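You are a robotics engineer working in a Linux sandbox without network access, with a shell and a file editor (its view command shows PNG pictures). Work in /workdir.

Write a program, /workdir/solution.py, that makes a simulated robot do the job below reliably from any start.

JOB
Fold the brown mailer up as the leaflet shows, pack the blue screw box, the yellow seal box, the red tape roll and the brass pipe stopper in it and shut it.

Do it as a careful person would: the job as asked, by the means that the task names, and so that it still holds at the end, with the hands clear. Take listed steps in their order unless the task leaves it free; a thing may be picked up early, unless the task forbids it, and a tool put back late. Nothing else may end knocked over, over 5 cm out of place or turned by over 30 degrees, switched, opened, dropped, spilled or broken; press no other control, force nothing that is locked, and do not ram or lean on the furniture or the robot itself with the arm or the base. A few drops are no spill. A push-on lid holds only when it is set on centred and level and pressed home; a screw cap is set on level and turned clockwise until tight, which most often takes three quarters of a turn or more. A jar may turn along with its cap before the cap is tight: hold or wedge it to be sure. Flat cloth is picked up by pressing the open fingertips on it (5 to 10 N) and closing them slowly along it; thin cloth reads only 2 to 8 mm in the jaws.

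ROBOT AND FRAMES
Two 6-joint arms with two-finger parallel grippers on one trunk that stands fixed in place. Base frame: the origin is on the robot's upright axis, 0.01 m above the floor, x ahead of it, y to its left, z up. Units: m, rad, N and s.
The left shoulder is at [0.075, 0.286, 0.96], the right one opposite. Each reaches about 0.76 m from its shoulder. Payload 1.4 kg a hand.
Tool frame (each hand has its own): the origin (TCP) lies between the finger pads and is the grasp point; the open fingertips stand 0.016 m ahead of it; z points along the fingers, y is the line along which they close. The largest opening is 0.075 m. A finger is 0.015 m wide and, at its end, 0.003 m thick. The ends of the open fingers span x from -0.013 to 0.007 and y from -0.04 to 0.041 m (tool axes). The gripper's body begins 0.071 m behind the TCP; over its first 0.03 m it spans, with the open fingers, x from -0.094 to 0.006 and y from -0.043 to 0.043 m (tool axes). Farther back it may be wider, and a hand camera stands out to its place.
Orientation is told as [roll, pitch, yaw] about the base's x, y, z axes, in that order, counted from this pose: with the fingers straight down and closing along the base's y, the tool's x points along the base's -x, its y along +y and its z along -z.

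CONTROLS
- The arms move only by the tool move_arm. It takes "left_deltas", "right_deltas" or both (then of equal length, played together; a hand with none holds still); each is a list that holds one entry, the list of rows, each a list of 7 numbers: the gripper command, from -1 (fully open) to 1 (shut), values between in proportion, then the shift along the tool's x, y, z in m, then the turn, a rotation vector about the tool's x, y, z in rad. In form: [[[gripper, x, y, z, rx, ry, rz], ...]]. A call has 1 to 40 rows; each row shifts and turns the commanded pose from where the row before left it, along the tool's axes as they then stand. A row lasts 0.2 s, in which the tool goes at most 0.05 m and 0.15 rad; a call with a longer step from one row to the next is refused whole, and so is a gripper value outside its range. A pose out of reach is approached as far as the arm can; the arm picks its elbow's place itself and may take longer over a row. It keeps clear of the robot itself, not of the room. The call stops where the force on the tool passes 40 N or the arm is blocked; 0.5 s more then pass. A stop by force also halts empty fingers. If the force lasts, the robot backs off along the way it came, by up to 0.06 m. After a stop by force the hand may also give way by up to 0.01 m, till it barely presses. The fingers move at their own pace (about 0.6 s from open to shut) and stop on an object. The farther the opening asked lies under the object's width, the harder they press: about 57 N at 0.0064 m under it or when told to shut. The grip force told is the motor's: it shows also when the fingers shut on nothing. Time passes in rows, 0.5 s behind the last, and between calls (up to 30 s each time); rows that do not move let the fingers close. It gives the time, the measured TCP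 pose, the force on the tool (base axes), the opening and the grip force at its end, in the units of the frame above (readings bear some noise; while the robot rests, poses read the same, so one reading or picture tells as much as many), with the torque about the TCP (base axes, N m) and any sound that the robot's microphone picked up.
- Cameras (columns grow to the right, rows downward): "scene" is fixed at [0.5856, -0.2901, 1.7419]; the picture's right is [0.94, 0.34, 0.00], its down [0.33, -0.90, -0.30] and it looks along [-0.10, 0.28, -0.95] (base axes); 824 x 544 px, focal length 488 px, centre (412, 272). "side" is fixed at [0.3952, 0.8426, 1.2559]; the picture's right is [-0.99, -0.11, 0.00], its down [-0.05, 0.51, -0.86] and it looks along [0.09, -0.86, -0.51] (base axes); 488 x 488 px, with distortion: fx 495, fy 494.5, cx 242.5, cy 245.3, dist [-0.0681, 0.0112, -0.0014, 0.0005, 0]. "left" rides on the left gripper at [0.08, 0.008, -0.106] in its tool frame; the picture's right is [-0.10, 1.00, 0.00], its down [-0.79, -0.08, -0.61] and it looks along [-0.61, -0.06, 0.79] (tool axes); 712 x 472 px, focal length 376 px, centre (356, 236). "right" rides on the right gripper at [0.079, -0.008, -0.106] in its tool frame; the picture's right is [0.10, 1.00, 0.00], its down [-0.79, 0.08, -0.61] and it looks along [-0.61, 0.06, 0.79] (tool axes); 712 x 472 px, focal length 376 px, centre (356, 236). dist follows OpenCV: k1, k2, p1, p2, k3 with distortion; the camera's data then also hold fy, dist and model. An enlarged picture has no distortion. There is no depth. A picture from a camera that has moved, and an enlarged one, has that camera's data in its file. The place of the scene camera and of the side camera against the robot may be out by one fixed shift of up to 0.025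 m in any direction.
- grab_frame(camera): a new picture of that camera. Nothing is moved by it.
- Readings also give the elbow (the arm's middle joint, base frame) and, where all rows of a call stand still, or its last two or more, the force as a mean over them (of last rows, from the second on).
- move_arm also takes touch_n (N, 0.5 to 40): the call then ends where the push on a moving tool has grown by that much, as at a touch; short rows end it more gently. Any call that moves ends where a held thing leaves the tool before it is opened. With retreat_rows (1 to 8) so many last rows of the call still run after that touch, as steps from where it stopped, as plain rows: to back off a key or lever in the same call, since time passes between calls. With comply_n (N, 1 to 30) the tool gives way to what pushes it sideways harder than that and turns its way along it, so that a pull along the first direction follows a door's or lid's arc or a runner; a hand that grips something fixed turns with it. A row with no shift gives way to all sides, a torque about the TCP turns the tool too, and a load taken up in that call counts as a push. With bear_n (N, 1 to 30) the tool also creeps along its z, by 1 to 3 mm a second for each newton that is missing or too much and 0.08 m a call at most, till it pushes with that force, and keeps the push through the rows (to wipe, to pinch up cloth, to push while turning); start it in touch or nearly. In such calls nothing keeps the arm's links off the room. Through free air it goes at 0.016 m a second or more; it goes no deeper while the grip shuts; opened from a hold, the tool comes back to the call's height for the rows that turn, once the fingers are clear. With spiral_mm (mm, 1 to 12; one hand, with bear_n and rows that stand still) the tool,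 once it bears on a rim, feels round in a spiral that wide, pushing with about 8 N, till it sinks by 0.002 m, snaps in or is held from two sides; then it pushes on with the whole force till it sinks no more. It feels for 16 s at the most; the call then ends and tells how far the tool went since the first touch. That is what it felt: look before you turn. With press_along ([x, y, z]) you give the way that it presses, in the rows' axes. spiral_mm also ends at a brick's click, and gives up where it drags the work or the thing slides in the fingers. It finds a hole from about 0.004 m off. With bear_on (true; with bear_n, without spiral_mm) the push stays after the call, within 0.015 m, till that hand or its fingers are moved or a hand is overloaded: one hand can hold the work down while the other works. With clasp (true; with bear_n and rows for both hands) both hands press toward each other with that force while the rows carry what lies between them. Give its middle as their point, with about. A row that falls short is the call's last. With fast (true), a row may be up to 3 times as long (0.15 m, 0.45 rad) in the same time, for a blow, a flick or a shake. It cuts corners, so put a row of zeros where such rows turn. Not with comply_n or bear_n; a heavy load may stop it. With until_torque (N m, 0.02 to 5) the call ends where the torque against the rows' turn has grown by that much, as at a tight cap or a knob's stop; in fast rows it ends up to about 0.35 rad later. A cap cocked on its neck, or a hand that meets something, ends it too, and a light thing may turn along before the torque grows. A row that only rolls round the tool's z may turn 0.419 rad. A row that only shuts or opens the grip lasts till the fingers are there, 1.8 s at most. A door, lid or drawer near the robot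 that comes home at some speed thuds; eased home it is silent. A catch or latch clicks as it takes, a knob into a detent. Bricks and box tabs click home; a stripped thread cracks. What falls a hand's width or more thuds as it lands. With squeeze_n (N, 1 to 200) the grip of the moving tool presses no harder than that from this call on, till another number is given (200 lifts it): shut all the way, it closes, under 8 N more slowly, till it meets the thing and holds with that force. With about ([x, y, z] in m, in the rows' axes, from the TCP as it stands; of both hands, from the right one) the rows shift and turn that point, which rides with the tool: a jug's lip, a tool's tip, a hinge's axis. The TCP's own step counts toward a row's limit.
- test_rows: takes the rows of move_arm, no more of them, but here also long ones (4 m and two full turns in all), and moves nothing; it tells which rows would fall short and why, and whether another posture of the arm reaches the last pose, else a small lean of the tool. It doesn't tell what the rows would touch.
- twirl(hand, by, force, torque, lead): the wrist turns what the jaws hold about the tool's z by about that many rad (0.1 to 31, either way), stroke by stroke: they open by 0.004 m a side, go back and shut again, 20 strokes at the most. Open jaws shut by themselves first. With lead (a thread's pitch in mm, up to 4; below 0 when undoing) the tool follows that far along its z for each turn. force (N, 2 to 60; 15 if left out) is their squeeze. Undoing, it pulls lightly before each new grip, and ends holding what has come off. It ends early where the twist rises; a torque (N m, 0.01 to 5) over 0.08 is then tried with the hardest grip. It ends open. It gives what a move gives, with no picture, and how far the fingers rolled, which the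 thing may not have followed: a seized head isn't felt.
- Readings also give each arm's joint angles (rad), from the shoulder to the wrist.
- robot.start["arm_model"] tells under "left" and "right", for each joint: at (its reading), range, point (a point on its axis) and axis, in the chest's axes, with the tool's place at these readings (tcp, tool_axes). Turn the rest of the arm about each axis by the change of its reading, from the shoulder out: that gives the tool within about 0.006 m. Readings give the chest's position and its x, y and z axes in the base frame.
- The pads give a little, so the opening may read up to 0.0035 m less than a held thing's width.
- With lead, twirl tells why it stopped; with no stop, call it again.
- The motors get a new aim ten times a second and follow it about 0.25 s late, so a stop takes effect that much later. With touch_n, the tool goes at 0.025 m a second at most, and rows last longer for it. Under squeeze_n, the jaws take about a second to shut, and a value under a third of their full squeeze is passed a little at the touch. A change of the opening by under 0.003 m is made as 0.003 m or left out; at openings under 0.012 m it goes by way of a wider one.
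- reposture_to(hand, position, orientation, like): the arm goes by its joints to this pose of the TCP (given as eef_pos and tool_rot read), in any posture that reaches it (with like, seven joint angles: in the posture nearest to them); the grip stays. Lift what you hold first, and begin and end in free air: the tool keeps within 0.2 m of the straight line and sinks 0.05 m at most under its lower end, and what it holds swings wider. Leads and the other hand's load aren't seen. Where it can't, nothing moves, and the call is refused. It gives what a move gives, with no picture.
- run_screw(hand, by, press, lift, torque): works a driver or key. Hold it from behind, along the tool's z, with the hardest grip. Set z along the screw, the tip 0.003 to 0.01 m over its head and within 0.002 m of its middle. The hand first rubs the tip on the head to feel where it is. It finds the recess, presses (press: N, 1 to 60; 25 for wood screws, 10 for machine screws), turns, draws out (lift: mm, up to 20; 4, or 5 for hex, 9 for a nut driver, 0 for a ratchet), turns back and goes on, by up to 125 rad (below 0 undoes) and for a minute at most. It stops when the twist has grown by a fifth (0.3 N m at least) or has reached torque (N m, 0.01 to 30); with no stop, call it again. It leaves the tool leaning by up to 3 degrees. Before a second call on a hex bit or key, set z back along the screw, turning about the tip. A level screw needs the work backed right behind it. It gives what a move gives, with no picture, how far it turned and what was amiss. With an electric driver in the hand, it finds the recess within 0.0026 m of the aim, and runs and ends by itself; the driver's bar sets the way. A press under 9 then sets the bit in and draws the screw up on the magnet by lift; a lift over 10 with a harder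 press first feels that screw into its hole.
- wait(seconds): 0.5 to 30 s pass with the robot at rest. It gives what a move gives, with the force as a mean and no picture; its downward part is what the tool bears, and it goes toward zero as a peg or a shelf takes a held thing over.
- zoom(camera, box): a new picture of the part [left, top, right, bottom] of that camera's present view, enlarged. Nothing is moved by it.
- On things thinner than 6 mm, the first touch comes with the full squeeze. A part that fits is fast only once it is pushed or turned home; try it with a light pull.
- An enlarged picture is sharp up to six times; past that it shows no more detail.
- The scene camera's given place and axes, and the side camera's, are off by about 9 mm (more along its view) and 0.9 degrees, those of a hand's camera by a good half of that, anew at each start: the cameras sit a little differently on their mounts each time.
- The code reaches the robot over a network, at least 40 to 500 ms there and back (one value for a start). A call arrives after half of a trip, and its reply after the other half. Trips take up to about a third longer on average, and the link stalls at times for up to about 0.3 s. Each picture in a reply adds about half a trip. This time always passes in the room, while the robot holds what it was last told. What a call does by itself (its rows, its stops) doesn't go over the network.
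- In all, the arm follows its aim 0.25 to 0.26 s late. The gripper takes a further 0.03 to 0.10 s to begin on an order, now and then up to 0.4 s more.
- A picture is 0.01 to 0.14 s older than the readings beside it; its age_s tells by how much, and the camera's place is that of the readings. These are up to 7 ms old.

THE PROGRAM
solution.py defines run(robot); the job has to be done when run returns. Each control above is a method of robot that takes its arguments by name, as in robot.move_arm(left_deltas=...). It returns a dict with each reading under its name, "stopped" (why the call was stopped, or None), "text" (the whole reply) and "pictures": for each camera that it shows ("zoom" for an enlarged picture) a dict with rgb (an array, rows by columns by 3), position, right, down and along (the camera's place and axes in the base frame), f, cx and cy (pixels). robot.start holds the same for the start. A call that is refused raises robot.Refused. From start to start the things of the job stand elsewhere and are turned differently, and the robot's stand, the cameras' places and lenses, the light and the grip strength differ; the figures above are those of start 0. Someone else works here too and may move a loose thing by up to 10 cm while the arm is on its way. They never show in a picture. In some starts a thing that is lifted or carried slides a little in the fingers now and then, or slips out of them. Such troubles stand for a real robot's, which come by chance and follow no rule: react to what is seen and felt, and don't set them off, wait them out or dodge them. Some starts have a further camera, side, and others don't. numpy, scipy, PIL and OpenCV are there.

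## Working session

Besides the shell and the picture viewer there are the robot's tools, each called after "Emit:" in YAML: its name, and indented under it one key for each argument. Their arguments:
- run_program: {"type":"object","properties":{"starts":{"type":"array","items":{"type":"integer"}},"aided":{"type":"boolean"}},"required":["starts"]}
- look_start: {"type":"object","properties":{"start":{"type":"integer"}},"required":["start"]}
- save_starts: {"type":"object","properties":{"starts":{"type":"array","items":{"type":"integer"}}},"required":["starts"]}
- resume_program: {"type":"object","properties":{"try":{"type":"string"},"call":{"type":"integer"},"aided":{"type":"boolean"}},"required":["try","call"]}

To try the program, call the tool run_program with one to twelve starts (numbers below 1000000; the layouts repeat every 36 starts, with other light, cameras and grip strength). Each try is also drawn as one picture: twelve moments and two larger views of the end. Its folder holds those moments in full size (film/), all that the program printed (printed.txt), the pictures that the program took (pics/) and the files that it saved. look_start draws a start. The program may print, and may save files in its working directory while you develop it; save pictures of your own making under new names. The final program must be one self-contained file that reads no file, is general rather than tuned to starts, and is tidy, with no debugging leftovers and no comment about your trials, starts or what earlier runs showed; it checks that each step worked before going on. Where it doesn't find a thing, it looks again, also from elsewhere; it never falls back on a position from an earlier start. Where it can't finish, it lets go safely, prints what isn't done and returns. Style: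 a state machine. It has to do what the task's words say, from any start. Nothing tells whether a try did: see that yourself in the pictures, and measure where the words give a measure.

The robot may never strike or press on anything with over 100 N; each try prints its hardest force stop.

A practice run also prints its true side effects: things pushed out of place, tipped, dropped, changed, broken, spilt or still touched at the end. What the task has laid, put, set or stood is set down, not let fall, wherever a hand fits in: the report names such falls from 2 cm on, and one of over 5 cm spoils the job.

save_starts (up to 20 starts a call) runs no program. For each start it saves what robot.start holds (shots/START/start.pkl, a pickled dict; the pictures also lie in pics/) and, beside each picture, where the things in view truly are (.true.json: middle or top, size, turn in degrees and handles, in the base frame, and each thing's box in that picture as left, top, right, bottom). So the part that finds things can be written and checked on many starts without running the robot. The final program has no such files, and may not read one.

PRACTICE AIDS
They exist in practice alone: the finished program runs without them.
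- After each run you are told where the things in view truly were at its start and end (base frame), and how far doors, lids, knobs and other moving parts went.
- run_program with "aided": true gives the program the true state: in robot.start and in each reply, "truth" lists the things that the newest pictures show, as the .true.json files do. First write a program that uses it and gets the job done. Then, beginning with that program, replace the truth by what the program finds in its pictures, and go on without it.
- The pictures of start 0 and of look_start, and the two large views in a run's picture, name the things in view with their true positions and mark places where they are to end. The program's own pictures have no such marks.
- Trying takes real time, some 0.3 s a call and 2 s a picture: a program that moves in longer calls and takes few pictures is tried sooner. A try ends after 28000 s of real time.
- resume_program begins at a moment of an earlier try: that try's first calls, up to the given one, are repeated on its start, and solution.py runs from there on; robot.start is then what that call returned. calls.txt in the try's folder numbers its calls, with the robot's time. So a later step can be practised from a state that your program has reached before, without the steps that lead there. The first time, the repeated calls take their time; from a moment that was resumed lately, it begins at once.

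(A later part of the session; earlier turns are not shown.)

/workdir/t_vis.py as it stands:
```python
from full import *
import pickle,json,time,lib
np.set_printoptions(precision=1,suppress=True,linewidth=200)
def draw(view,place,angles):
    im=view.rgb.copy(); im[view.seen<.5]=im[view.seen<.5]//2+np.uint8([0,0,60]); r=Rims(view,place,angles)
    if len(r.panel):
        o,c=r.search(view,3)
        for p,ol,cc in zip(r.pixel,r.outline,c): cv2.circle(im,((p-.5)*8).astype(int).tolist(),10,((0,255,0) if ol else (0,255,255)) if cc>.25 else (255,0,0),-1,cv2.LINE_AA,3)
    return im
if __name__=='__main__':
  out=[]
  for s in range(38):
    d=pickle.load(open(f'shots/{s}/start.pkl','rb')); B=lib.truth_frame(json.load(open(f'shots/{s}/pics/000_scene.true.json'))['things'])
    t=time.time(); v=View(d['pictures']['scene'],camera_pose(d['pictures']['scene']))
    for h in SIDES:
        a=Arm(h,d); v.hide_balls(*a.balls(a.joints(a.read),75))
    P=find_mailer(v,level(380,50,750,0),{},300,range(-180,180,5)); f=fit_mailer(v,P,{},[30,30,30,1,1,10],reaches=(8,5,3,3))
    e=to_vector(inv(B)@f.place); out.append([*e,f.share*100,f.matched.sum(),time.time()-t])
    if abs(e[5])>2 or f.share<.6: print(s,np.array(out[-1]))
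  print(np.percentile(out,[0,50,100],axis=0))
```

```bash
cd /workdir && cat src/70_folding.py
```

```text
# ---------------------------------------------------------------- folding

CREASED = 78    # a wall that has been held at this angle stays half way up
UPRIGHT = 89    # a back wall that is turned farther pinches the side wall
WALL = 9.8      # thickness of a finished side wall


class Folder(Hands):
    """The ways in which one hand, or both, work the card."""

    def lift(self, name):
        """Stands on the parent with one finger, catches the flap's edge with the other and tips it up."""
        top, press, squeeze = (48, 20, 10) if 'ear' in name else (41, 23, 14) if 'inner' in name else (48, 23, 18)
        length, top = span(name), top - max(0, self.angles.get(name, 0)) * .8
        width = min(OPEN, length + 16)
        inner, flat = (length - width) * .58, -CARD / width / DEG
        jaws = self.choose(grips(name), lambda jaws: [jaws(0, OPEN, -1, inner, HOVER)] + [
            jaws(tilt, length, -1, 0, FACE, (0, -press)) for tilt in (0, top)], pitches=range(-30, 31, 10))
        self.travel(jaws.side, jaws(0, OPEN, -1, inner, HOVER))
        if not self.recognise(self.view(jaws.side)) or norm(jaws.tip(-1)[:2] - (inner, 0)) > 25:
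            raise Setback('the blank is not where it was')
        tilt = flat - .8
        jaws.land(tilt, width, -1, inner)
        for _ in range(3):
            jaws.move([jaws(tilt, width, -1, inner, FACE, (0, -press))], pace=8)
            jaws.trim[2] -= np.clip((jaws.force()[2] + press) / STIFFNESS, -3, 3)
            if abs(jaws.tilt() - flat) < .8:
                break
            tilt -= np.clip(jaws.tilt() - flat, -1, 1)
        jaws.move([jaws(tilt + more, length - inner, -1, inner, FACE, (0, -press), length + 2)
                   for more in (0, 0, .3, .6)], squeeze=squeeze)
        width = jaws.arm.width
        jaws.move([jaws(top * part, width + (length - 3 - width) * part, -1, inner + (width - length) * part,
                        FACE + part, (-.2 * squeeze * sin(top * part), -press), 0)
                   for part in np.r_[-.02, np.linspace(.02, 1, 12)]], squeeze=squeeze)
        self.dwell()
        width, inner, rest = jaws.arm.width, jaws.tip(-1)[0] - 1, rest_after(top) - 4
        if width > length - 12:
            back = [jaws(top + (rest - top) * part, width + (length + 3 - width) * part, -1, inner, FACE + 1,
                         (0, -press + (press - 3) * part)) for part in np.linspace(0, 1, 5)]
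            back += [jaws(rest, length + 6, -1, inner - 1, 4), jaws(rest / 2, OPEN, -1, inner - 7, 10)]
        else:
            back = [jaws(jaws.tilt(), width, -1, inner, 20)]
        jaws.move(back + [jaws(0, OPEN, -1, -10, HOVER + 10)])
        self.recognise(self.view(jaws.side), {name: range(0, 90, 4)})

    def pinching(self, jaws, name, tilt, depth=20, spare=9):
        """The steps that straddle a raised flap, and those that close on it, which turns it to 90 + tilt."""
        length, start = span(name), self.angles[name]
        depth = min(depth, (length * sin(start) - 1 - spare * abs(sin(tilt))) / cos(tilt))

        def closing(angle, push, more=None, deep=depth):
            width = min(OPEN, depth * np.tan((90 + tilt - angle) * DEG) + CARD)
            return jaws(tilt, width, 1, length * cos(angle) + deep * sin(tilt) + FACE,
                        length * sin(angle) - deep * cos(tilt), (0, -push),
                        min(OPEN, width + more) if more else 0).folding({name: angle})
        return ([closing(start, 0, 2 * spare + 10, -20), closing(start, 0, 2 * spare)],
                [closing(start, 0)] * 3 + [closing(start + (90 + tilt - start) * part ** 1.5, 3)
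                                           for part in np.linspace(.2, 1, 8)])

    def pinch(self, jaws, name, tilt):
        """Takes a raised flap by its faces; gives the grip's distance from the crease."""
        straddle, close = self.pinching(jaws, name, tilt)
        self.travel(jaws.side, straddle[0])
        jaws.move(straddle[1:])
        close = [step.moved(shift(z=np.clip(jaws.arm.force[2] / 5 - 1, 0, 3))) for step in close]     # off the table
        jaws.move(close, squeeze=25)
        jaws.move(close[-1:] * 2)
        jaws.expect(slack=9)
        return jaws.tip()[2] / cos(tilt) - 5 * abs(sin(jaws.pitch))

    def bend(self, name, turned, top):
        """Pinches a raised flap whose parent lies on the table, turns it so far and pushes it on to top with one finger."""
        def pushing(jaws, radius, angle, tilt, width, share=1):
            along, back = np.array([cos(angle), sin(angle)]), np.array([sin(angle), -cos(angle)])
            force = -(back + .8 * sin(angle) * along) * share * moment(name, angle) / radius
            return jaws(tilt, width, 1, *radius * along + FACE * back, force).folding({name: angle})

        def onward(jaws, radius):
            return ([jaws.on_flap(angle, radius, 5).folding({name: angle}) for angle in np.linspace(90 + tilt, turned, 10)]
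                    + [pushing(jaws, radius, *part)
                       for part in np.linspace((turned, turned - 98, 13), (top, 8, 30), 12 * (top > turned))])

        def back(jaws, radius):
            if top > turned:
                return [*(pushing(jaws, radius, *part) for part in np.linspace((top, 8, 30, 1), (90, 8, 45, 0), 7)),
                        jaws(0, OPEN, 0, 0, span(name) + 25)]
            return [jaws.on_flap(angle, radius + out, 0, grip).folding({name: angle}) for angle, out, grip in (
                (top - 20, 0, 0), (top - 40, 0, 0), (98, 0, 0), (90, 0, 30), (90, 0, 60), (90, 45, OPEN))]

        def steps(jaws):
            return self.pinching(jaws, name, tilt)[0] + onward(jaws, span(name) - 18)[::3] + back(jaws, span(name) - 18)[-1:]
        tilt = max(-20, self.angles[name] - 90)
        jaws = self.choose(grips(name), steps, pitches=range(-42, 43, 7))
        radius = self.pinch(jaws, name, tilt)
        jaws.move(onward(jaws, radius), pace=8)
        self.dwell()
        self.see('bent')
        jaws.move(back(jaws, radius), pace=8)
        self.angles[name] = 88
        self.recognise(self.view(jaws.side), {name: range(16, 112, 4)})

    def swing_ear(self, side):
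        """Takes an ear of the standing front wall from above, turns it about its crease and leaves the wall upright."""
        name, down, top, rest = f'{side} front ear', SIGN[side], 160, 94

        def at(jaws, angle, wall, height=38, grip=0):
            step = jaws.on_flap(angle, 33, 0, grip, down * (23.5 - height)).folding({name: angle})
            return self.along(step, name, {'front wall': wall})

        def steps(jaws):
            first = self.angles[name]
            start = max(22, first)
            return [*(jaws(start - 90, CARD, 0, 34 * cos(first), 34 * sin(first), grip=50, y=down * (23.5 - height))
                      for height in (90, 38)),
                    *[at(jaws, start, 88)] * 3, *(at(jaws, angle, 89) for angle in np.linspace(start, top, 8)),
                    *(at(jaws, angle, 90.5) for angle in np.linspace(top, rest, 5)[1:]),
                    *[at(jaws, rest, 90.5, grip=30)] * 2, at(jaws, rest, 86, 90, OPEN)]
        jaws = self.choose([crease(name, self.angles)], steps, self.presser, pitches=down * np.arange(60, 121, 10))
        self.press(*jaws.partners)
        self.take(jaws, steps(jaws)[:5])
        jaws.move(steps(jaws)[5:13])
        self.dwell()
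        self.see('swung')
        jaws.expect()
        jaws.move(steps(jaws)[13:])
        self.angles.update({name: rest, 'front wall': 87})
        self.recognise(self.view(jaws.side), {name: range(40, 104, 4)})
        self.withdraw(other(jaws.side))

    def by_ear(self, jaws, angle, grip=0, push=0):
        """The step with the fingers on an ear of the back wall while that stands at this angle."""
        step = jaws(0, CARD, 0, 0, 21, grip=grip, y=11)
        return replace(self.along(step.folding({'back wall': 0}), 'back wall', {'back wall': angle}), force=-push * Z)

    def over_ear(self, jaws, angle):
        return self.by_ear(replace(jaws, pitch=max(15 - angle, jaws.pitch)), angle).back(55, 60)

    def take_back(self, sides, top, after, partner):
        """Takes the back wall by an ear; gives the hand, and the steps that turn the wall up to top and those after that.

        A hand that holds the wall for a partner has to stay steep, above the front ear.
        """
        def steps(jaws):
            return [self.over_ear(jaws, start), *(self.by_ear(jaws, start, grip) for grip in (44, 44, 0, 0, 0)),
                    *(self.by_ear(jaws, angle, 0, 8) for angle in np.linspace(start, top, 8)), *after(jaws)]
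        start = self.angles.get('back wall', 0)
        jaws = self.choose([shift(*PANELS[f'{side} back ear'].pivot) for side in sides], steps, partner,
                           sides=sides, pitches=range(-51, -42 if partner else -26, 4))
        path = steps(jaws)
        self.travel(jaws.side, path[0])
        jaws.move(path[1:2])
        jaws.move([step.moved(jaws.lag(path[1])) for step in path[1:6]])
        jaws.expect()
        self.see('ear', (-60, 60, 30), 90)
        return jaws, path[6:]

    def crease_back(self):
        """Bends the back wall, so that it stays part way up; the open fingers then calm the base, or the lid tips it."""
        def after(jaws):
            return [self.by_ear(jaws, 66, 0, 3), self.by_ear(jaws, 44), *[self.by_ear(jaws, 44, 40)] * 2,
                    *(replace(jaws, pitch=15)(0, 44, 0, 0, z, (0, -push), y=y).folding({'back wall': 45})
                      for y, z, push in ((-25, 38, 0), (-52, 30, 0), (-64, 14, 0), *[(-64, FACE, 8)] * 8, (-64, 10, 0),
                                         (-64, 85, 0)))]
        jaws, path = self.take_back(SIDES, 87, after, None)
        jaws.move(path[:8])
        self.dwell()
        self.see('creased', (-60, 60, 30), 90)
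        jaws.expect()
        jaws.move(path[8:], pace=8)
        self.angles['back wall'] = 45

    def right_blank(self):
        """Presses the left side flap down, for a lid that has swung back may have tipped the blank up."""
        def steps(jaws):
            return [jaws(0, 10, 0, 0, z, (0, -push)) for z, push in ((140, 0), *[(FACE, 6)] * 8, (10, 0), (85, 0))]
        jaws = self.choose([shift(-140)], steps, pitches=range(-30, 31, 15))
        self.travel(jaws.side, steps(jaws)[0])
        jaws.move(steps(jaws)[1:], pace=6)

    def hold_back(self):
        """Holds the back wall upright with the left hand; gives the right hand's bearings for its side wall."""
        jaws, path = self.take_back(['left'], UPRIGHT, lambda jaws: [self.by_ear(jaws, UPRIGHT, 0, 17)], self.side_hands)
        for _ in range(3):
            jaws.move(path)
            self.angles['back wall'] = UPRIGHT
            self.recognise(self.overhead(apply(self.place, (0, 50, 80)), 220), {'back wall': range(76, 101, 2)})
            if -3 < self.angles['back wall'] - UPRIGHT < 2:
                return jaws.partners
            self.angles['back wall'] = np.clip(self.angles['back wall'], UPRIGHT - 6, UPRIGHT + 6)
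            path = [self.along(path[-1].folding({}), 'back wall', {'back wall': UPRIGHT})]
        raise Setback('the back wall does not come upright')

    def raised(self, jaws, angle, force):
        """The step that holds a side flap by its inner wall with its outer wall at this angle."""
        inner, outer = f'{jaws.side} inner wall', f'{jaws.side} outer wall'
        pinched = self.pinching(jaws, inner, -25)[1][-1]
        step = self.along(pinched, inner, {outer: angle, inner: np.interp(angle, (0, CREASED), (65, 12))})
        return replace(step, force=jaws.frame[:3, :3] @ [-sin(angle), 0, cos(angle)] * force)

    def raising(self, jaws):
        return (self.pinching(jaws, f'{jaws.side} inner wall', -25)[0]
                + [self.raised(jaws, angle, 1 + angle / 45) for angle in np.linspace(13, CREASED, 6)])

    def rolling(self, jaws):
        """The steps that roll a side flap over the ears between the open fingers."""
        def folded(angle, radius, tilt):
            """The inner wall lies at this angle to the table."""
            x, z = -7 + radius * cos(angle) + FACE * sin(angle), 67 + radius * sin(angle) - FACE * cos(angle)
            return jaws(tilt, (FACE - x) / cos(tilt), -1, x, z, (-4, -4)).folding(
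                {outer: 90, top: (angle - 90) / 2, inner: (angle - 90) / 2})
        outer, top, inner = (f'{jaws.side} {part}' for part in ('outer wall', 'wall top', 'inner wall'))
        return [jaws(-40, OPEN, -1, 90, 88),
                jaws(-40, OPEN, -1, 40, 93, (-2, 0)).folding({outer: 60, inner: 35}),
                jaws(-40, OPEN, -1, -8, 97, (-2, 0)).folding({outer: 80, top: 10, inner: 40}),
                jaws(-40, 60, -1, -27, 86, (-2, -2)).folding({outer: 90, top: 20, inner: 45}),
                *(folded(*stage) for stage in ((180, 24, -40), (205, 24, -40), (225, 28, -36), (240, 35, -26),
                                               (250, 42, -14), (260, 44, -7), (270, 45, -3)))]

    def side_hands(self, holder, holding):
        """The other hand's best bearings to roll the flap on its side and, if that still lies flat, to raise it."""
        side = other(holder)
        work = [(crease(f'{side} outer wall', along=SIGN[side] * 30), self.rolling, (39, 42, 45))]
        if self.angles.get(f'{side} outer wall', 0) < 25:
            work.append((crease(f'{side} inner wall'), self.raising, (10, 20, 25, 30, 35, 40)))
        return [self.options([frame], lambda jaws: [step.folding({**step.angles, 'back wall': 90}) for step in steps(jaws)],
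                             [side], SIGN[side] * np.array(pitches), beside=self.sweep(holder, holding[-1:]))[0]
                for frame, steps, pitches in work]

    def raise_side(self, jaws):
        """Takes a side flap by its inner wall and creases its outer wall, while the other hand holds the box."""
        self.pinch(jaws, f'{jaws.side} inner wall', -25)
        jaws.move(self.raising(jaws)[2:], pace=8)
        self.see('raised', (0, 0, 0), 160)
        jaws.expect()
        self.dwell()
        last = self.raised(jaws, 47, 0)
        jaws.move([self.raised(jaws, 62, 2), last] + [replace(last, width=40)] * 2 + [last.back(45, OPEN)])
        self.angles.update({f'{jaws.side} outer wall': 45, f'{jaws.side} inner wall': 25})

    def roll(self, jaws):
        """Rolls a creased side flap over the ears."""
        side, path = jaws.side, self.rolling(jaws)
        self.travel(side, path[0])
        if self.angles[f'{side} outer wall'] < 80:
            self.heard = ''
        jaws.move(path[1:], pace=6, spin=3)
        self.see('roll', (SIGN[side] * 60, 0, 30), 130)
        self.angles.update(path[-1].angles)
        for _ in range(4):      # the tabs ride up on the base only while the fingers ease off
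            if jaws.arm.width < 12.5:
                break
            jaws.move([jaws(2, jaws.arm.width + 7, 1, FACE + 2, 24)] * 2 + [jaws(-6, 9, 1, FACE, 25, (-3, 0))] * 3)
            self.see('pump', (SIGN[side] * 60, 0, 30), 130)

    def ease_back(self):
        """Leans the hand that holds the back wall back; caught by its ear now, it would pinch the side wall."""
        step = Step(self.arms['left'].pose(), 0, -15 * Z)
        self.move({'left': [self.along(step, 'back wall', {'back wall': self.angles['back wall'] - 6})]})

    def press_tabs(self, jaws):
        """Presses on a rolled wall with the palm, at first while the inner fingertip holds its tabs over their slots."""
        def press(width, tilt, most, clicks=np.inf):
            jaws.move([jaws.palming(width, point, 8, part * tilt) for part in (0, 0, 1, 1)], spin=2)
            for push, part in ((18, 1), (24, 1), (27, .9), (30, .8), (33, .7), (36, .7)):
                jaws.move([jaws.palming(width, point, push, part * tilt)] * 7)
                self.see(f'press {tilt} {push} {jaws.palm()} {jaws.force()}', (SIGN[jaws.side] * 88, 0, 40), 30)
                if norm(jaws.force()) > most or self.heard.count('click') >= clicks:
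                    break
            return self.heard.count('click') >= clicks
        jaws.move([jaws.palming(0, (-3.5, jaws.palm()[1], z), push) for z, push in ((76, 4), (70, 10))],
                  pace=5, spin=3, squeeze=6)
        point = jaws.palm()
        if not any(press(14, tilt, 31, clicks=2) for tilt in (11, 13, 15, 12, 16)):
            raise Setback('the tabs did not click home')
        press(36, 5, 26)
        jaws.move([jaws.palming(36, point, 8)])
        self.angles.update(dict.fromkeys([f'{jaws.side} front ear', f'{jaws.side} back ear', 'front wall', 'back wall'], 90))

    def hold_wall(self):
        """Holds the box down by its finished right wall; gives the left hand's bearings for the other wall."""
        def steps(jaws):
            return [jaws(0, WALL, 0, CARD / 2 - WALL / 2, z, (0, -push), grip)
                    for z, push, grip in ((95, 0, 50), (35, 0, 44), *[(35, 0, 0)] * 3, (35, 15, 0))]
        jaws = self.choose([crease('right outer wall', along=10)], steps, self.side_hands, sides=['right'], pitches=(33, 39, 45))
        self.take(jaws, steps(jaws), WALL)
        return jaws.partners

    def steadying(self, jaws):
        return [jaws.on_flap(90, *part) for part in ((95, 0, 50), (40, 0, 44), *[(40, 0, 0)] * 3, (40, 10, 0))]

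    def steadier(self, side, steps):
        """The best bearing of a hand to hold the box by its front wall while the one on this side makes its steps."""
        return self.options(grips('front wall'), self.steadying, [other(side)], range(-30, 31, 10),
                            beside=self.sweep(side, steps))[:1]

    def steady(self, jaws):
        self.take(jaws, self.steadying(jaws))
        self.place = self.place @ shift(y=-jaws.tip()[0])

    def crease_tuck(self):
        """Pinches the tuck of the standing lid and bends it over, while the other hand holds the box."""
        def steps(jaws):
            parts = [(first, 85, 0, 50), (first, 32, 0, 44), *[(first, 32, 0, 0)] * 3,
                     *((angle, 32, moment('tuck', angle, first) / span('lid'), 0) for angle in np.linspace(first, top, 9)),
                     (60, 32, 1, 0), (rest, 32, 0, 0), *[(rest, 32, 0, 40)] * 2, (rest, 85, 0, 44)]
            return [jaws.on_flap(*part).folding({'tuck': part[0]}) for part in parts]
        first, top, rest = self.angles.get('tuck', 0), 76, 43
        jaws = self.choose([crease('tuck', self.angles, along) for along in (-45, 0, 45)], steps, self.steadier,
                           pitches=(-62, -54, -46, -38, 38, 46, 54, 62))
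        self.steady(*jaws.partners)
        self.take(jaws, steps(jaws)[:5])
        jaws.move(steps(jaws)[5:14])
        self.dwell()
        self.see('tuck', (0, 20, 120), 130)
        jaws.expect()
        jaws.move(steps(jaws)[14:])
        self.angles['tuck'] = rest
        self.park(jaws.side)
        self.release(other(jaws.side), 40)

    def fold_wing(self, side, last):
        """Pushes a wing of the standing lid round and clamps it against the lid, while the other hand holds the box.

        After the last wing that other hand has to reach the tuck.
        """
        name, sign, first = f'{side} wing', SIGN[side], self.angles.get(f'{side} wing', 0)

        def steps(jaws):
            return [jaws.sweeping(name, first - 50, 0, 45), jaws.sweeping(name, first - 50, 0, 12),
                    *(jaws.sweeping(name, angle) for angle in np.linspace(first, 160, 17)),
                    *[jaws.sweeping(name, 170, grip=0)] * 3]

        def partner(side, path):
            return self.steadier(side, path) + (self.lid_hands(side, path[-1])[:1] if last else [])
        jaws = self.choose([crease(name, self.angles, -sign * 22)], lambda jaws: steps(jaws)[::3], partner, sides=[side],
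                           pitches=[-sign * pitch for pitch in (42, 48, 54)], flips=[sign])
        self.steady(jaws.partners[0])
        self.travel(side, steps(jaws)[0])
        jaws.move(steps(jaws)[1:], pace=8, spin=4, squeeze=25)
        self.see('sweep', (sign * 50, 20, 90), 130)
        jaws.expect(3 * CARD)
        self.angles[name] = 172
        self.dwell()
        return jaws

    def free_wing(self, jaws):
        name = f'{jaws.side} wing'
        self.angles[name] = rest_after(self.angles[name])
        jaws.move([*(jaws.sweeping(name, angle) for angle in (160, 140, 120, 95)),
                   jaws.sweeping(name, 80, 0), jaws.sweeping(name, 80, 0, 45)], pace=8)

    def tucking(self, jaws):
        first = self.angles.get('tuck', 0)
        return [jaws.sweeping('tuck', first - 45, 0, 25), jaws.sweeping('tuck', first - 45, 0, 8),
                *(jaws.sweeping('tuck', angle, radius=34, lean=np.interp(angle, (45, 100), (0, 30)), grip=grip)
                  for angle, grip in np.linspace((first, 25 + first / 2), (112, 52), 13))]

    def lowering(self, jaws, held):
        def at(step, lid, push):
            return replace(self.along(step.folding({'tuck': 105}), 'lid', {'lid': lid}), force=-push * Z)
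        deep = apply(inv(jaws.frame) @ held.pose, jaws.arm.tip + Y * jaws.flip * held.width / 2)[0] - 3
        return [*(at(held, lid, 3) for lid in np.linspace(0, 66, 9)),
                *(at(jaws(tilt, width, 1, deep, -FACE), lid, push) for tilt, width, lid, push in (
                    (-132, held.width + 6, 66, 4), (-145, 58, 66, 4), (-160, 72, 69, 4), (-168, 72, 76, 6),
                    (-175, 72, 83, 7), (-178, 72, 87, 9)))]

    def lid_hands(self, side, clamping):
        """The bearings of the hand that shuts the lid while the one on this side clamps it."""
        return self.options([crease('tuck', self.angles, SIGN[side] * 25)],
                            lambda jaws: self.tucking(jaws)[::2] + self.lowering(jaws, self.tucking(jaws)[-1])[::2],
                            [other(side)], [-SIGN[side] * pitch for pitch in (28, 36, 44)], beside=self.sweep(side, [clamping]))

    def shut_lid(self, clamp):
        """While one hand clamps the lid, the other folds the tuck down on a wing; then it leads the lid down by that fold."""
        jaws = clamp.partners[1]
        self.p('tuck', jaws.flip, jaws.pitch, fm(jaws.ease,2))
        path = self.tucking(jaws)
        self.travel(jaws.side, path[0])
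        jaws.move(path[1:], pace=8)
        jaws.move([replace(path[-1], width=0)], squeeze=16)
        self.see('V', (0, 20, 120), 130)
        jaws.expect(42, 14)
        held = Step(jaws.arm.pose(), jaws.arm.width - 2)
        jaws.move([replace(held, force=-5 * Z)])
        self.free_wing(clamp)
        path = self.lowering(jaws, held)
        jaws.move(path[:7], pace=15, spin=8)
        lag = path[6].pose[:3, 3] - jaws.arm.pose()[:3, 3]
        self.see(f'lower {lag}', (0, 0, 90), 130)
        jaws.move([step.moved(shift(*lag)) for step in path[7:]], pace=15, spin=8)
        self.see('lower', (0, 0, 90), 130)
        self.angles.update({'lid': 88, 'tuck': 90})
        self.withdraw(jaws.side)

    def press_lid(self):
        """Presses the lid down; tells whether it has come level with the walls."""
        jaws = self.choose([shift(0, -30, span('back wall'))], self.pressing, pitches=range(-30, 31, 15))
        self.travel(jaws.side, self.pressing(jaws)[0])
        jaws.move([jaws(0, 60, 0, 0, -1, (0, -push)) for push in (0, 14)], pace=6)
        self.dwell(10)
        home = jaws.tip()[2] < 3
        self.see(f'home {jaws.tip()} {jaws.force()}')
        self.withdraw(jaws.side)
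        return home
```

View /workdir/runs/129_start1008/film.png

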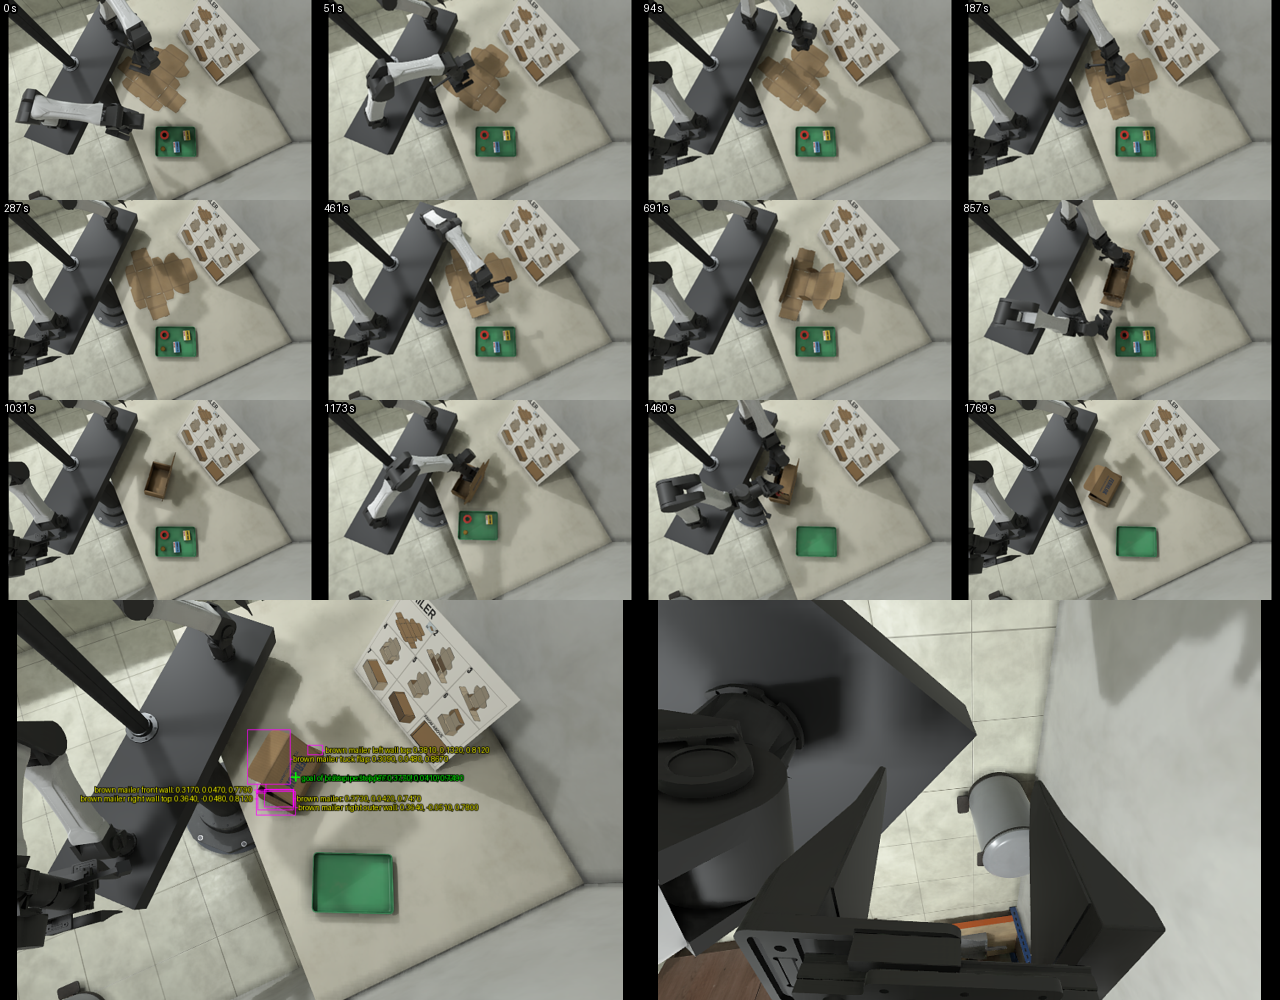

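```bash
cd /workdir && cp solution.py final_v15.py && cat fr rs && cat devx.py && ./fr 1
```

```text
#!/bin/sh
cat > /workdir/solution.py <<F
import sys; sys.path.insert(0,'/workdir')
from devx import *
def run(robot):
    c=make(robot); ${2:-pass}
    go(c,'find_blank',${1:-3})
F
cd /workdir; python3 build.py
#!/bin/sh
# rs RUN CALL STATE [maxfails] [last] [extra code]
cat > /workdir/solution.py <<F
import sys; sys.path.insert(0,'/workdir')
from devx import *
def run(robot):
    c=make(robot,'$1',$2); ${6:-pass}
    go(c,'$3',${4:-1},'$5')
F
cd /workdir; python3 build.py
import sys,os,copy,pickle,json
sys.path.insert(0,'/workdir')
import full
from full import *
import lib
Arm.drift=np.zeros(3)
from t_vis import draw
def short(n): return {'tuck':'tf','left wing':'llw','right wing':'rlw'}.get(n) or ''.join(w[0] for w in n.split())
fm=lambda v,n=1:' '.join(f'{x:.{n}f}' for x in np.ravel(v))
class DevMixin:
    def setup(s,call=0,st=None):
        s.log=open('log.txt','w'); s.n=call; s.st=st or {}; s.npic=0; s.truth={}; s.dry=False; s.verbose=0
    def p(s,*a): print(*a,file=s.log,flush=True)
    def save(s):
        s.st[s.n]=pickle.dumps({k:v for k,v in s.__dict__.items() if k not in('robot','log','st','n','npic','lastview','truth','heard','dry')}); pickle.dump(s.st,open('st.pkl','wb'))
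    def call(s,name,**a):
        if name!='move_arm': s.save()
        r=super().call(name,**a); s.n+=1; s.t=r.get('t')
        if name in('zoom','grab_frame'): s.truth={t['name'].replace('brown mailer ',''):t for t in r.get('truth',[])}
        for k,v in r.items():
            if name not in('zoom','grab_frame') and not k.startswith(('left','right','chest','truth','pictures','text','stopped','arm_model','stops','head')) and k!='t': s.p(f'  c{s.n}',k,v)
        if r.get('stopped'): s.p(f'  c{s.n} STOP',r['stopped'][:110])
        for l in r['text'].split('\n'):
            if any(w in l.lower() for w in ('out of reach',)): s.p(f'  c{s.n} !!',l[:170])
        s.save(); return r
    def view(s,camera,box=None):
        s.lastview=v=super().view(camera,box); return v
    def shot(s,v,place=None,angles=None):
        cv2.imwrite(f'v{s.npic}.png',draw(v,s.place if place is None else place,s.angles if angles is None else angles)[...,::-1]); cv2.imwrite(f'r{s.npic}.png',v.rgb[...,::-1])
        pickle.dump(dict(pose=v.pose,focal=v.focal,centre=v.centre,seen=np.packbits(v.seen>.5),place=s.place,angles=s.angles,truth=s.truth),open(f'r{s.npic}.pkl','wb')); s.npic+=1
    def true_angles(s): return ' '.join(f"{''.join(w[0] for w in k.split())}{t['now']:.0f}" for k,t in sorted(s.truth.items()) if abs(t.get('now',0))>1.5 and (abs(t.get('now',0)-90)>1.6 or 'lid' in k or 'tuck' in k))
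    def match(s,view,free=None,**k):
        f=super().match(view,free,**k); s.shot(view,f.place,f.angles)
        s.p(f'V{s.npic-1} c{s.n} {f.share:.2f}/{f.matched.sum():.0f} d',fm(to_vector(inv(s.place)@f.place)[[0,1,2,5]],0),*[f'{short(n)}={f.angles.get(n,0):.0f}/{f.matched[NAMES.index(n)]:.0f}' for n in free or()],'|',s.true_angles()); return f
    def see(s,note='',P=(0,0,30),r=150,cam='scene'):
        if cam=='side':
            c=s.robot.start['pictures']['side']; uv,z=lib.project(c,apply(s.place,P)); k=r*c['f']/z; uv=np.clip(uv,k,c['rgb'].shape[1::-1]-k*np.ones(2)); v=s.view('side',[*uv-k,*uv+k]); v.seen[:]=1
        else: v=s.overhead(apply(s.place,P),r) if cam=='scene' else s.view(cam)
        if cam=='scene' and 'front wall' not in s.truth:
            t=s.truth; s.overhead(apply(s.place,(0,0,30)),45); s.truth={**t,**s.truth}
        s.shot(v); s.p(f'S{s.npic-1} c{s.n}',note,s.true_angles(),s.true_place())
    def true_place(s):
        t=s.truth.get('brown mailer')
        return '@'+fm(apply(inv(s.place),np.array(t['centre'])*1000),0)+f" y{t['yaw']-heading(s.place):.0f} t{t['tilt']}"+s.true_goods() if t else ''
    def true_goods(s):
        t=s.truth['brown mailer']; F=inv(level(*np.array(t['centre'])*1000,t['yaw']))
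        return ''.join(f" {n.split()[0]}:{fm(p,0)}/{(s.truth[n]['yaw']-t['yaw']+45)%90-45:.0f}/{s.truth[n]['tilt']:.0f}" for n in GOODS if n in s.truth and abs(p:=apply(F,np.array(s.truth[n]['centre'])*1000)).max()<95)
    def watch(s,side,P,eye):
        a=s.arms[side]; P,eye=apply(s.place,P),apply(s.place,eye)
        st=max((Step(axes(eye,X,P-eye)@turn(2,r*DEG)@turn(0,-12*DEG)@inv(a.mount),OPEN) for r in range(0,360,15)),key=lambda t:s.ease(side,[t]))
        s.p('watch',fm(s.ease(side,[st]),2)); s.travel(side,st)
    def choose(s,*a,**k):
        j=super().choose(*a,**k); s.p('choose',j.side,j.flip,j.pitch,fm(j.local[:3,3],0),f'ease {j.ease:.2f}',*[f'| {k.flip} {k.pitch} {fm(k.local[:2,3],0)}' for k in j.partners]); return j
    def choose_pair(s,*a,**k):
        j0=super().choose_pair(*a,**k); s.p('pair',*[f'{j.side} {j.flip} {j.pitch} {fm(j.local[:2,3],0)} e{j.ease:.2f} |' for j in (j0,j0.holder)]); return j0
    def send(s,orders,pace,*a):
        s.save(); super().send(orders,pace,*a)
        for h in orders:
            e=to_vector(inv(s.arms[h].order)@s.arms[h].read)
            if pace>40 and (norm(e[:3])>4 or norm(e[3:])>1.2): s.p(f'  c{s.n} travel err',fm(e))
    def move(s,paths,**k):
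        try: super().move(paths,**k)
        except Setback as e:
            if 'cannot' in str(e):
                for h,st in paths.items(): q=s.arms[h].aim(st)[1]; s.p('  lee',fm(s.arms[h].leeway(q),2),'room',fm(s.room(h,s.arms[h].aim(st),st[0].width,None)),'q',fm(q[-1]/DEG,0))
            raise
    def tell(s,j,note=''):
        a=j.arm; s.p(f' c{s.n} {note} in',fm(j.tip(-1)),'out',fm(j.tip(1)[::2]),f'a{j.tilt():.1f} w{a.width:.1f} F',fm(a.force@j.frame[:3,:3],0))
class DevCell(DevMixin,Job): pass
def rundir(run):
    import glob
    if run=='-': return sorted(glob.glob('/workdir/runs/*'))[-1]
    n,_,k=str(run).partition('/'); return glob.glob(f'/workdir/runs/{int(n):03d}_start{k or "*"}')[0]
class Shim:
    def __init__(s,robot,start): s._r=robot; s.start=start
    def __getattr__(s,k): return getattr(s._r,k)
def make(robot,run=None,call=0):
    if run is None:
        c=DevCell(robot); c.setup(); pickle.dump({k:v for k,v in robot.start.items()},open('start.pkl','wb')); return c
    import glob,shutil
    d=rundir(run); shutil.copy(d+'/start.pkl','start.pkl')
    c=DevCell(Shim(robot,pickle.load(open('start.pkl','rb')))); st={k:v for k,v in pickle.load(open(d+'/st.pkl','rb')).items() if k<=call}
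    c.__dict__.update(pickle.loads(st[call])); c.setup(call,st)
    if hasattr(type(robot),'dry'): robot.attach(c); c.dry=True
    return c

_move=Jaws.move
def _told(j,steps,**k):
    import inspect
    f=inspect.stack()[1]
    try: _move(j,steps,**k)
    finally:
        if getattr(j.cell,'verbose',1) and (not j.cell.dry or 'v' in sys.argv): j.cell.tell(j,f.function)
Jaws.move=_told

def why(c,side,steps,beside=None):
    a=c.arms[side]; q,o=a.aim(steps); b=np.r_[a.undrifted(np.array([s.pose for s in steps]))-a.offset,o]; wd=max(s.width for s in steps); out=[]
    for qq,s in zip(q,steps):
        ce,r=a.balls(qq,s.width); fr=c.place@panel_frames({**c.angles,**s.angles})
        d=box_distance((ce-fr[:,None,:3,3])@fr[:,:3,:3],*BOUNDS)-r; d=np.r_[d,[ce[:,2]-c.place[2,3]-r]]; d[:,:BLADES]=99
        i,k=np.unravel_index(d.argmin(),d.shape); out.append((d.min(),f'{d.min():.0f}:{short((NAMES+["T"])[i])}/{k}'))
    L=np.c_[b-a.low,a.high-b,b[:,2]-.5]; i,k=np.unravel_index(L.argmin(),L.shape)
    return f'lee {L.min():.2f}(J{k%6+1}{"-+s"[k//6]}@{i%len(steps)}{"o"*(i//len(steps))}) trunk {c.room(side,(q,o),wd,None):.0f} oth {c.room(side,(q,o),wd,beside):.0f} clut {(c.clutter(a.balls(q,wd)[0])-r).min():.0f} card {min(out)[1]}@{np.argmin([o[0] for o in out])} q {fm(q[[0,-1],1:]/DEG,0)}'

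def _do(c,f,*a): c.p('==',c.n,f.__name__,*[x for x in a if isinstance(x,str)]); return f(*a)
DevMixin.do=_do
np.set_printoptions(precision=1,suppress=True)
DevMixin.why=why
full.fm=fm
_opt=Hands.options
def _options(s,frames,steps,*a,**k):
    o=_opt(s,frames,steps,*a,**k)
    if 'o' in sys.argv:
        for j in o[:8]: s.p('   opt',j.side,j.flip,j.pitch,fm(j.local[:3,3],0),why(s,j.side,steps(j),k.get('beside')))
    return o
DevCell.options=_options

class Halt(Exception): pass
def _failed(c):
    import traceback
    c.p('   at',*[x.name for x in traceback.extract_tb(sys.exc_info()[2])][1:]); c.fails=getattr(c,'fails',0)+1
    c.see('failed',(0,0,30),200)
    if c.fails>=getattr(c,'maxfails',99): raise Halt
DevMixin.failed=_failed
def go(c,state,maxfails=1,last=None):
    c.fails=0; c.maxfails=maxfails
    if last: setattr(DevCell,last,lambda c:None)
    try: c.work(getattr(c,state))
    except Halt: pass
```

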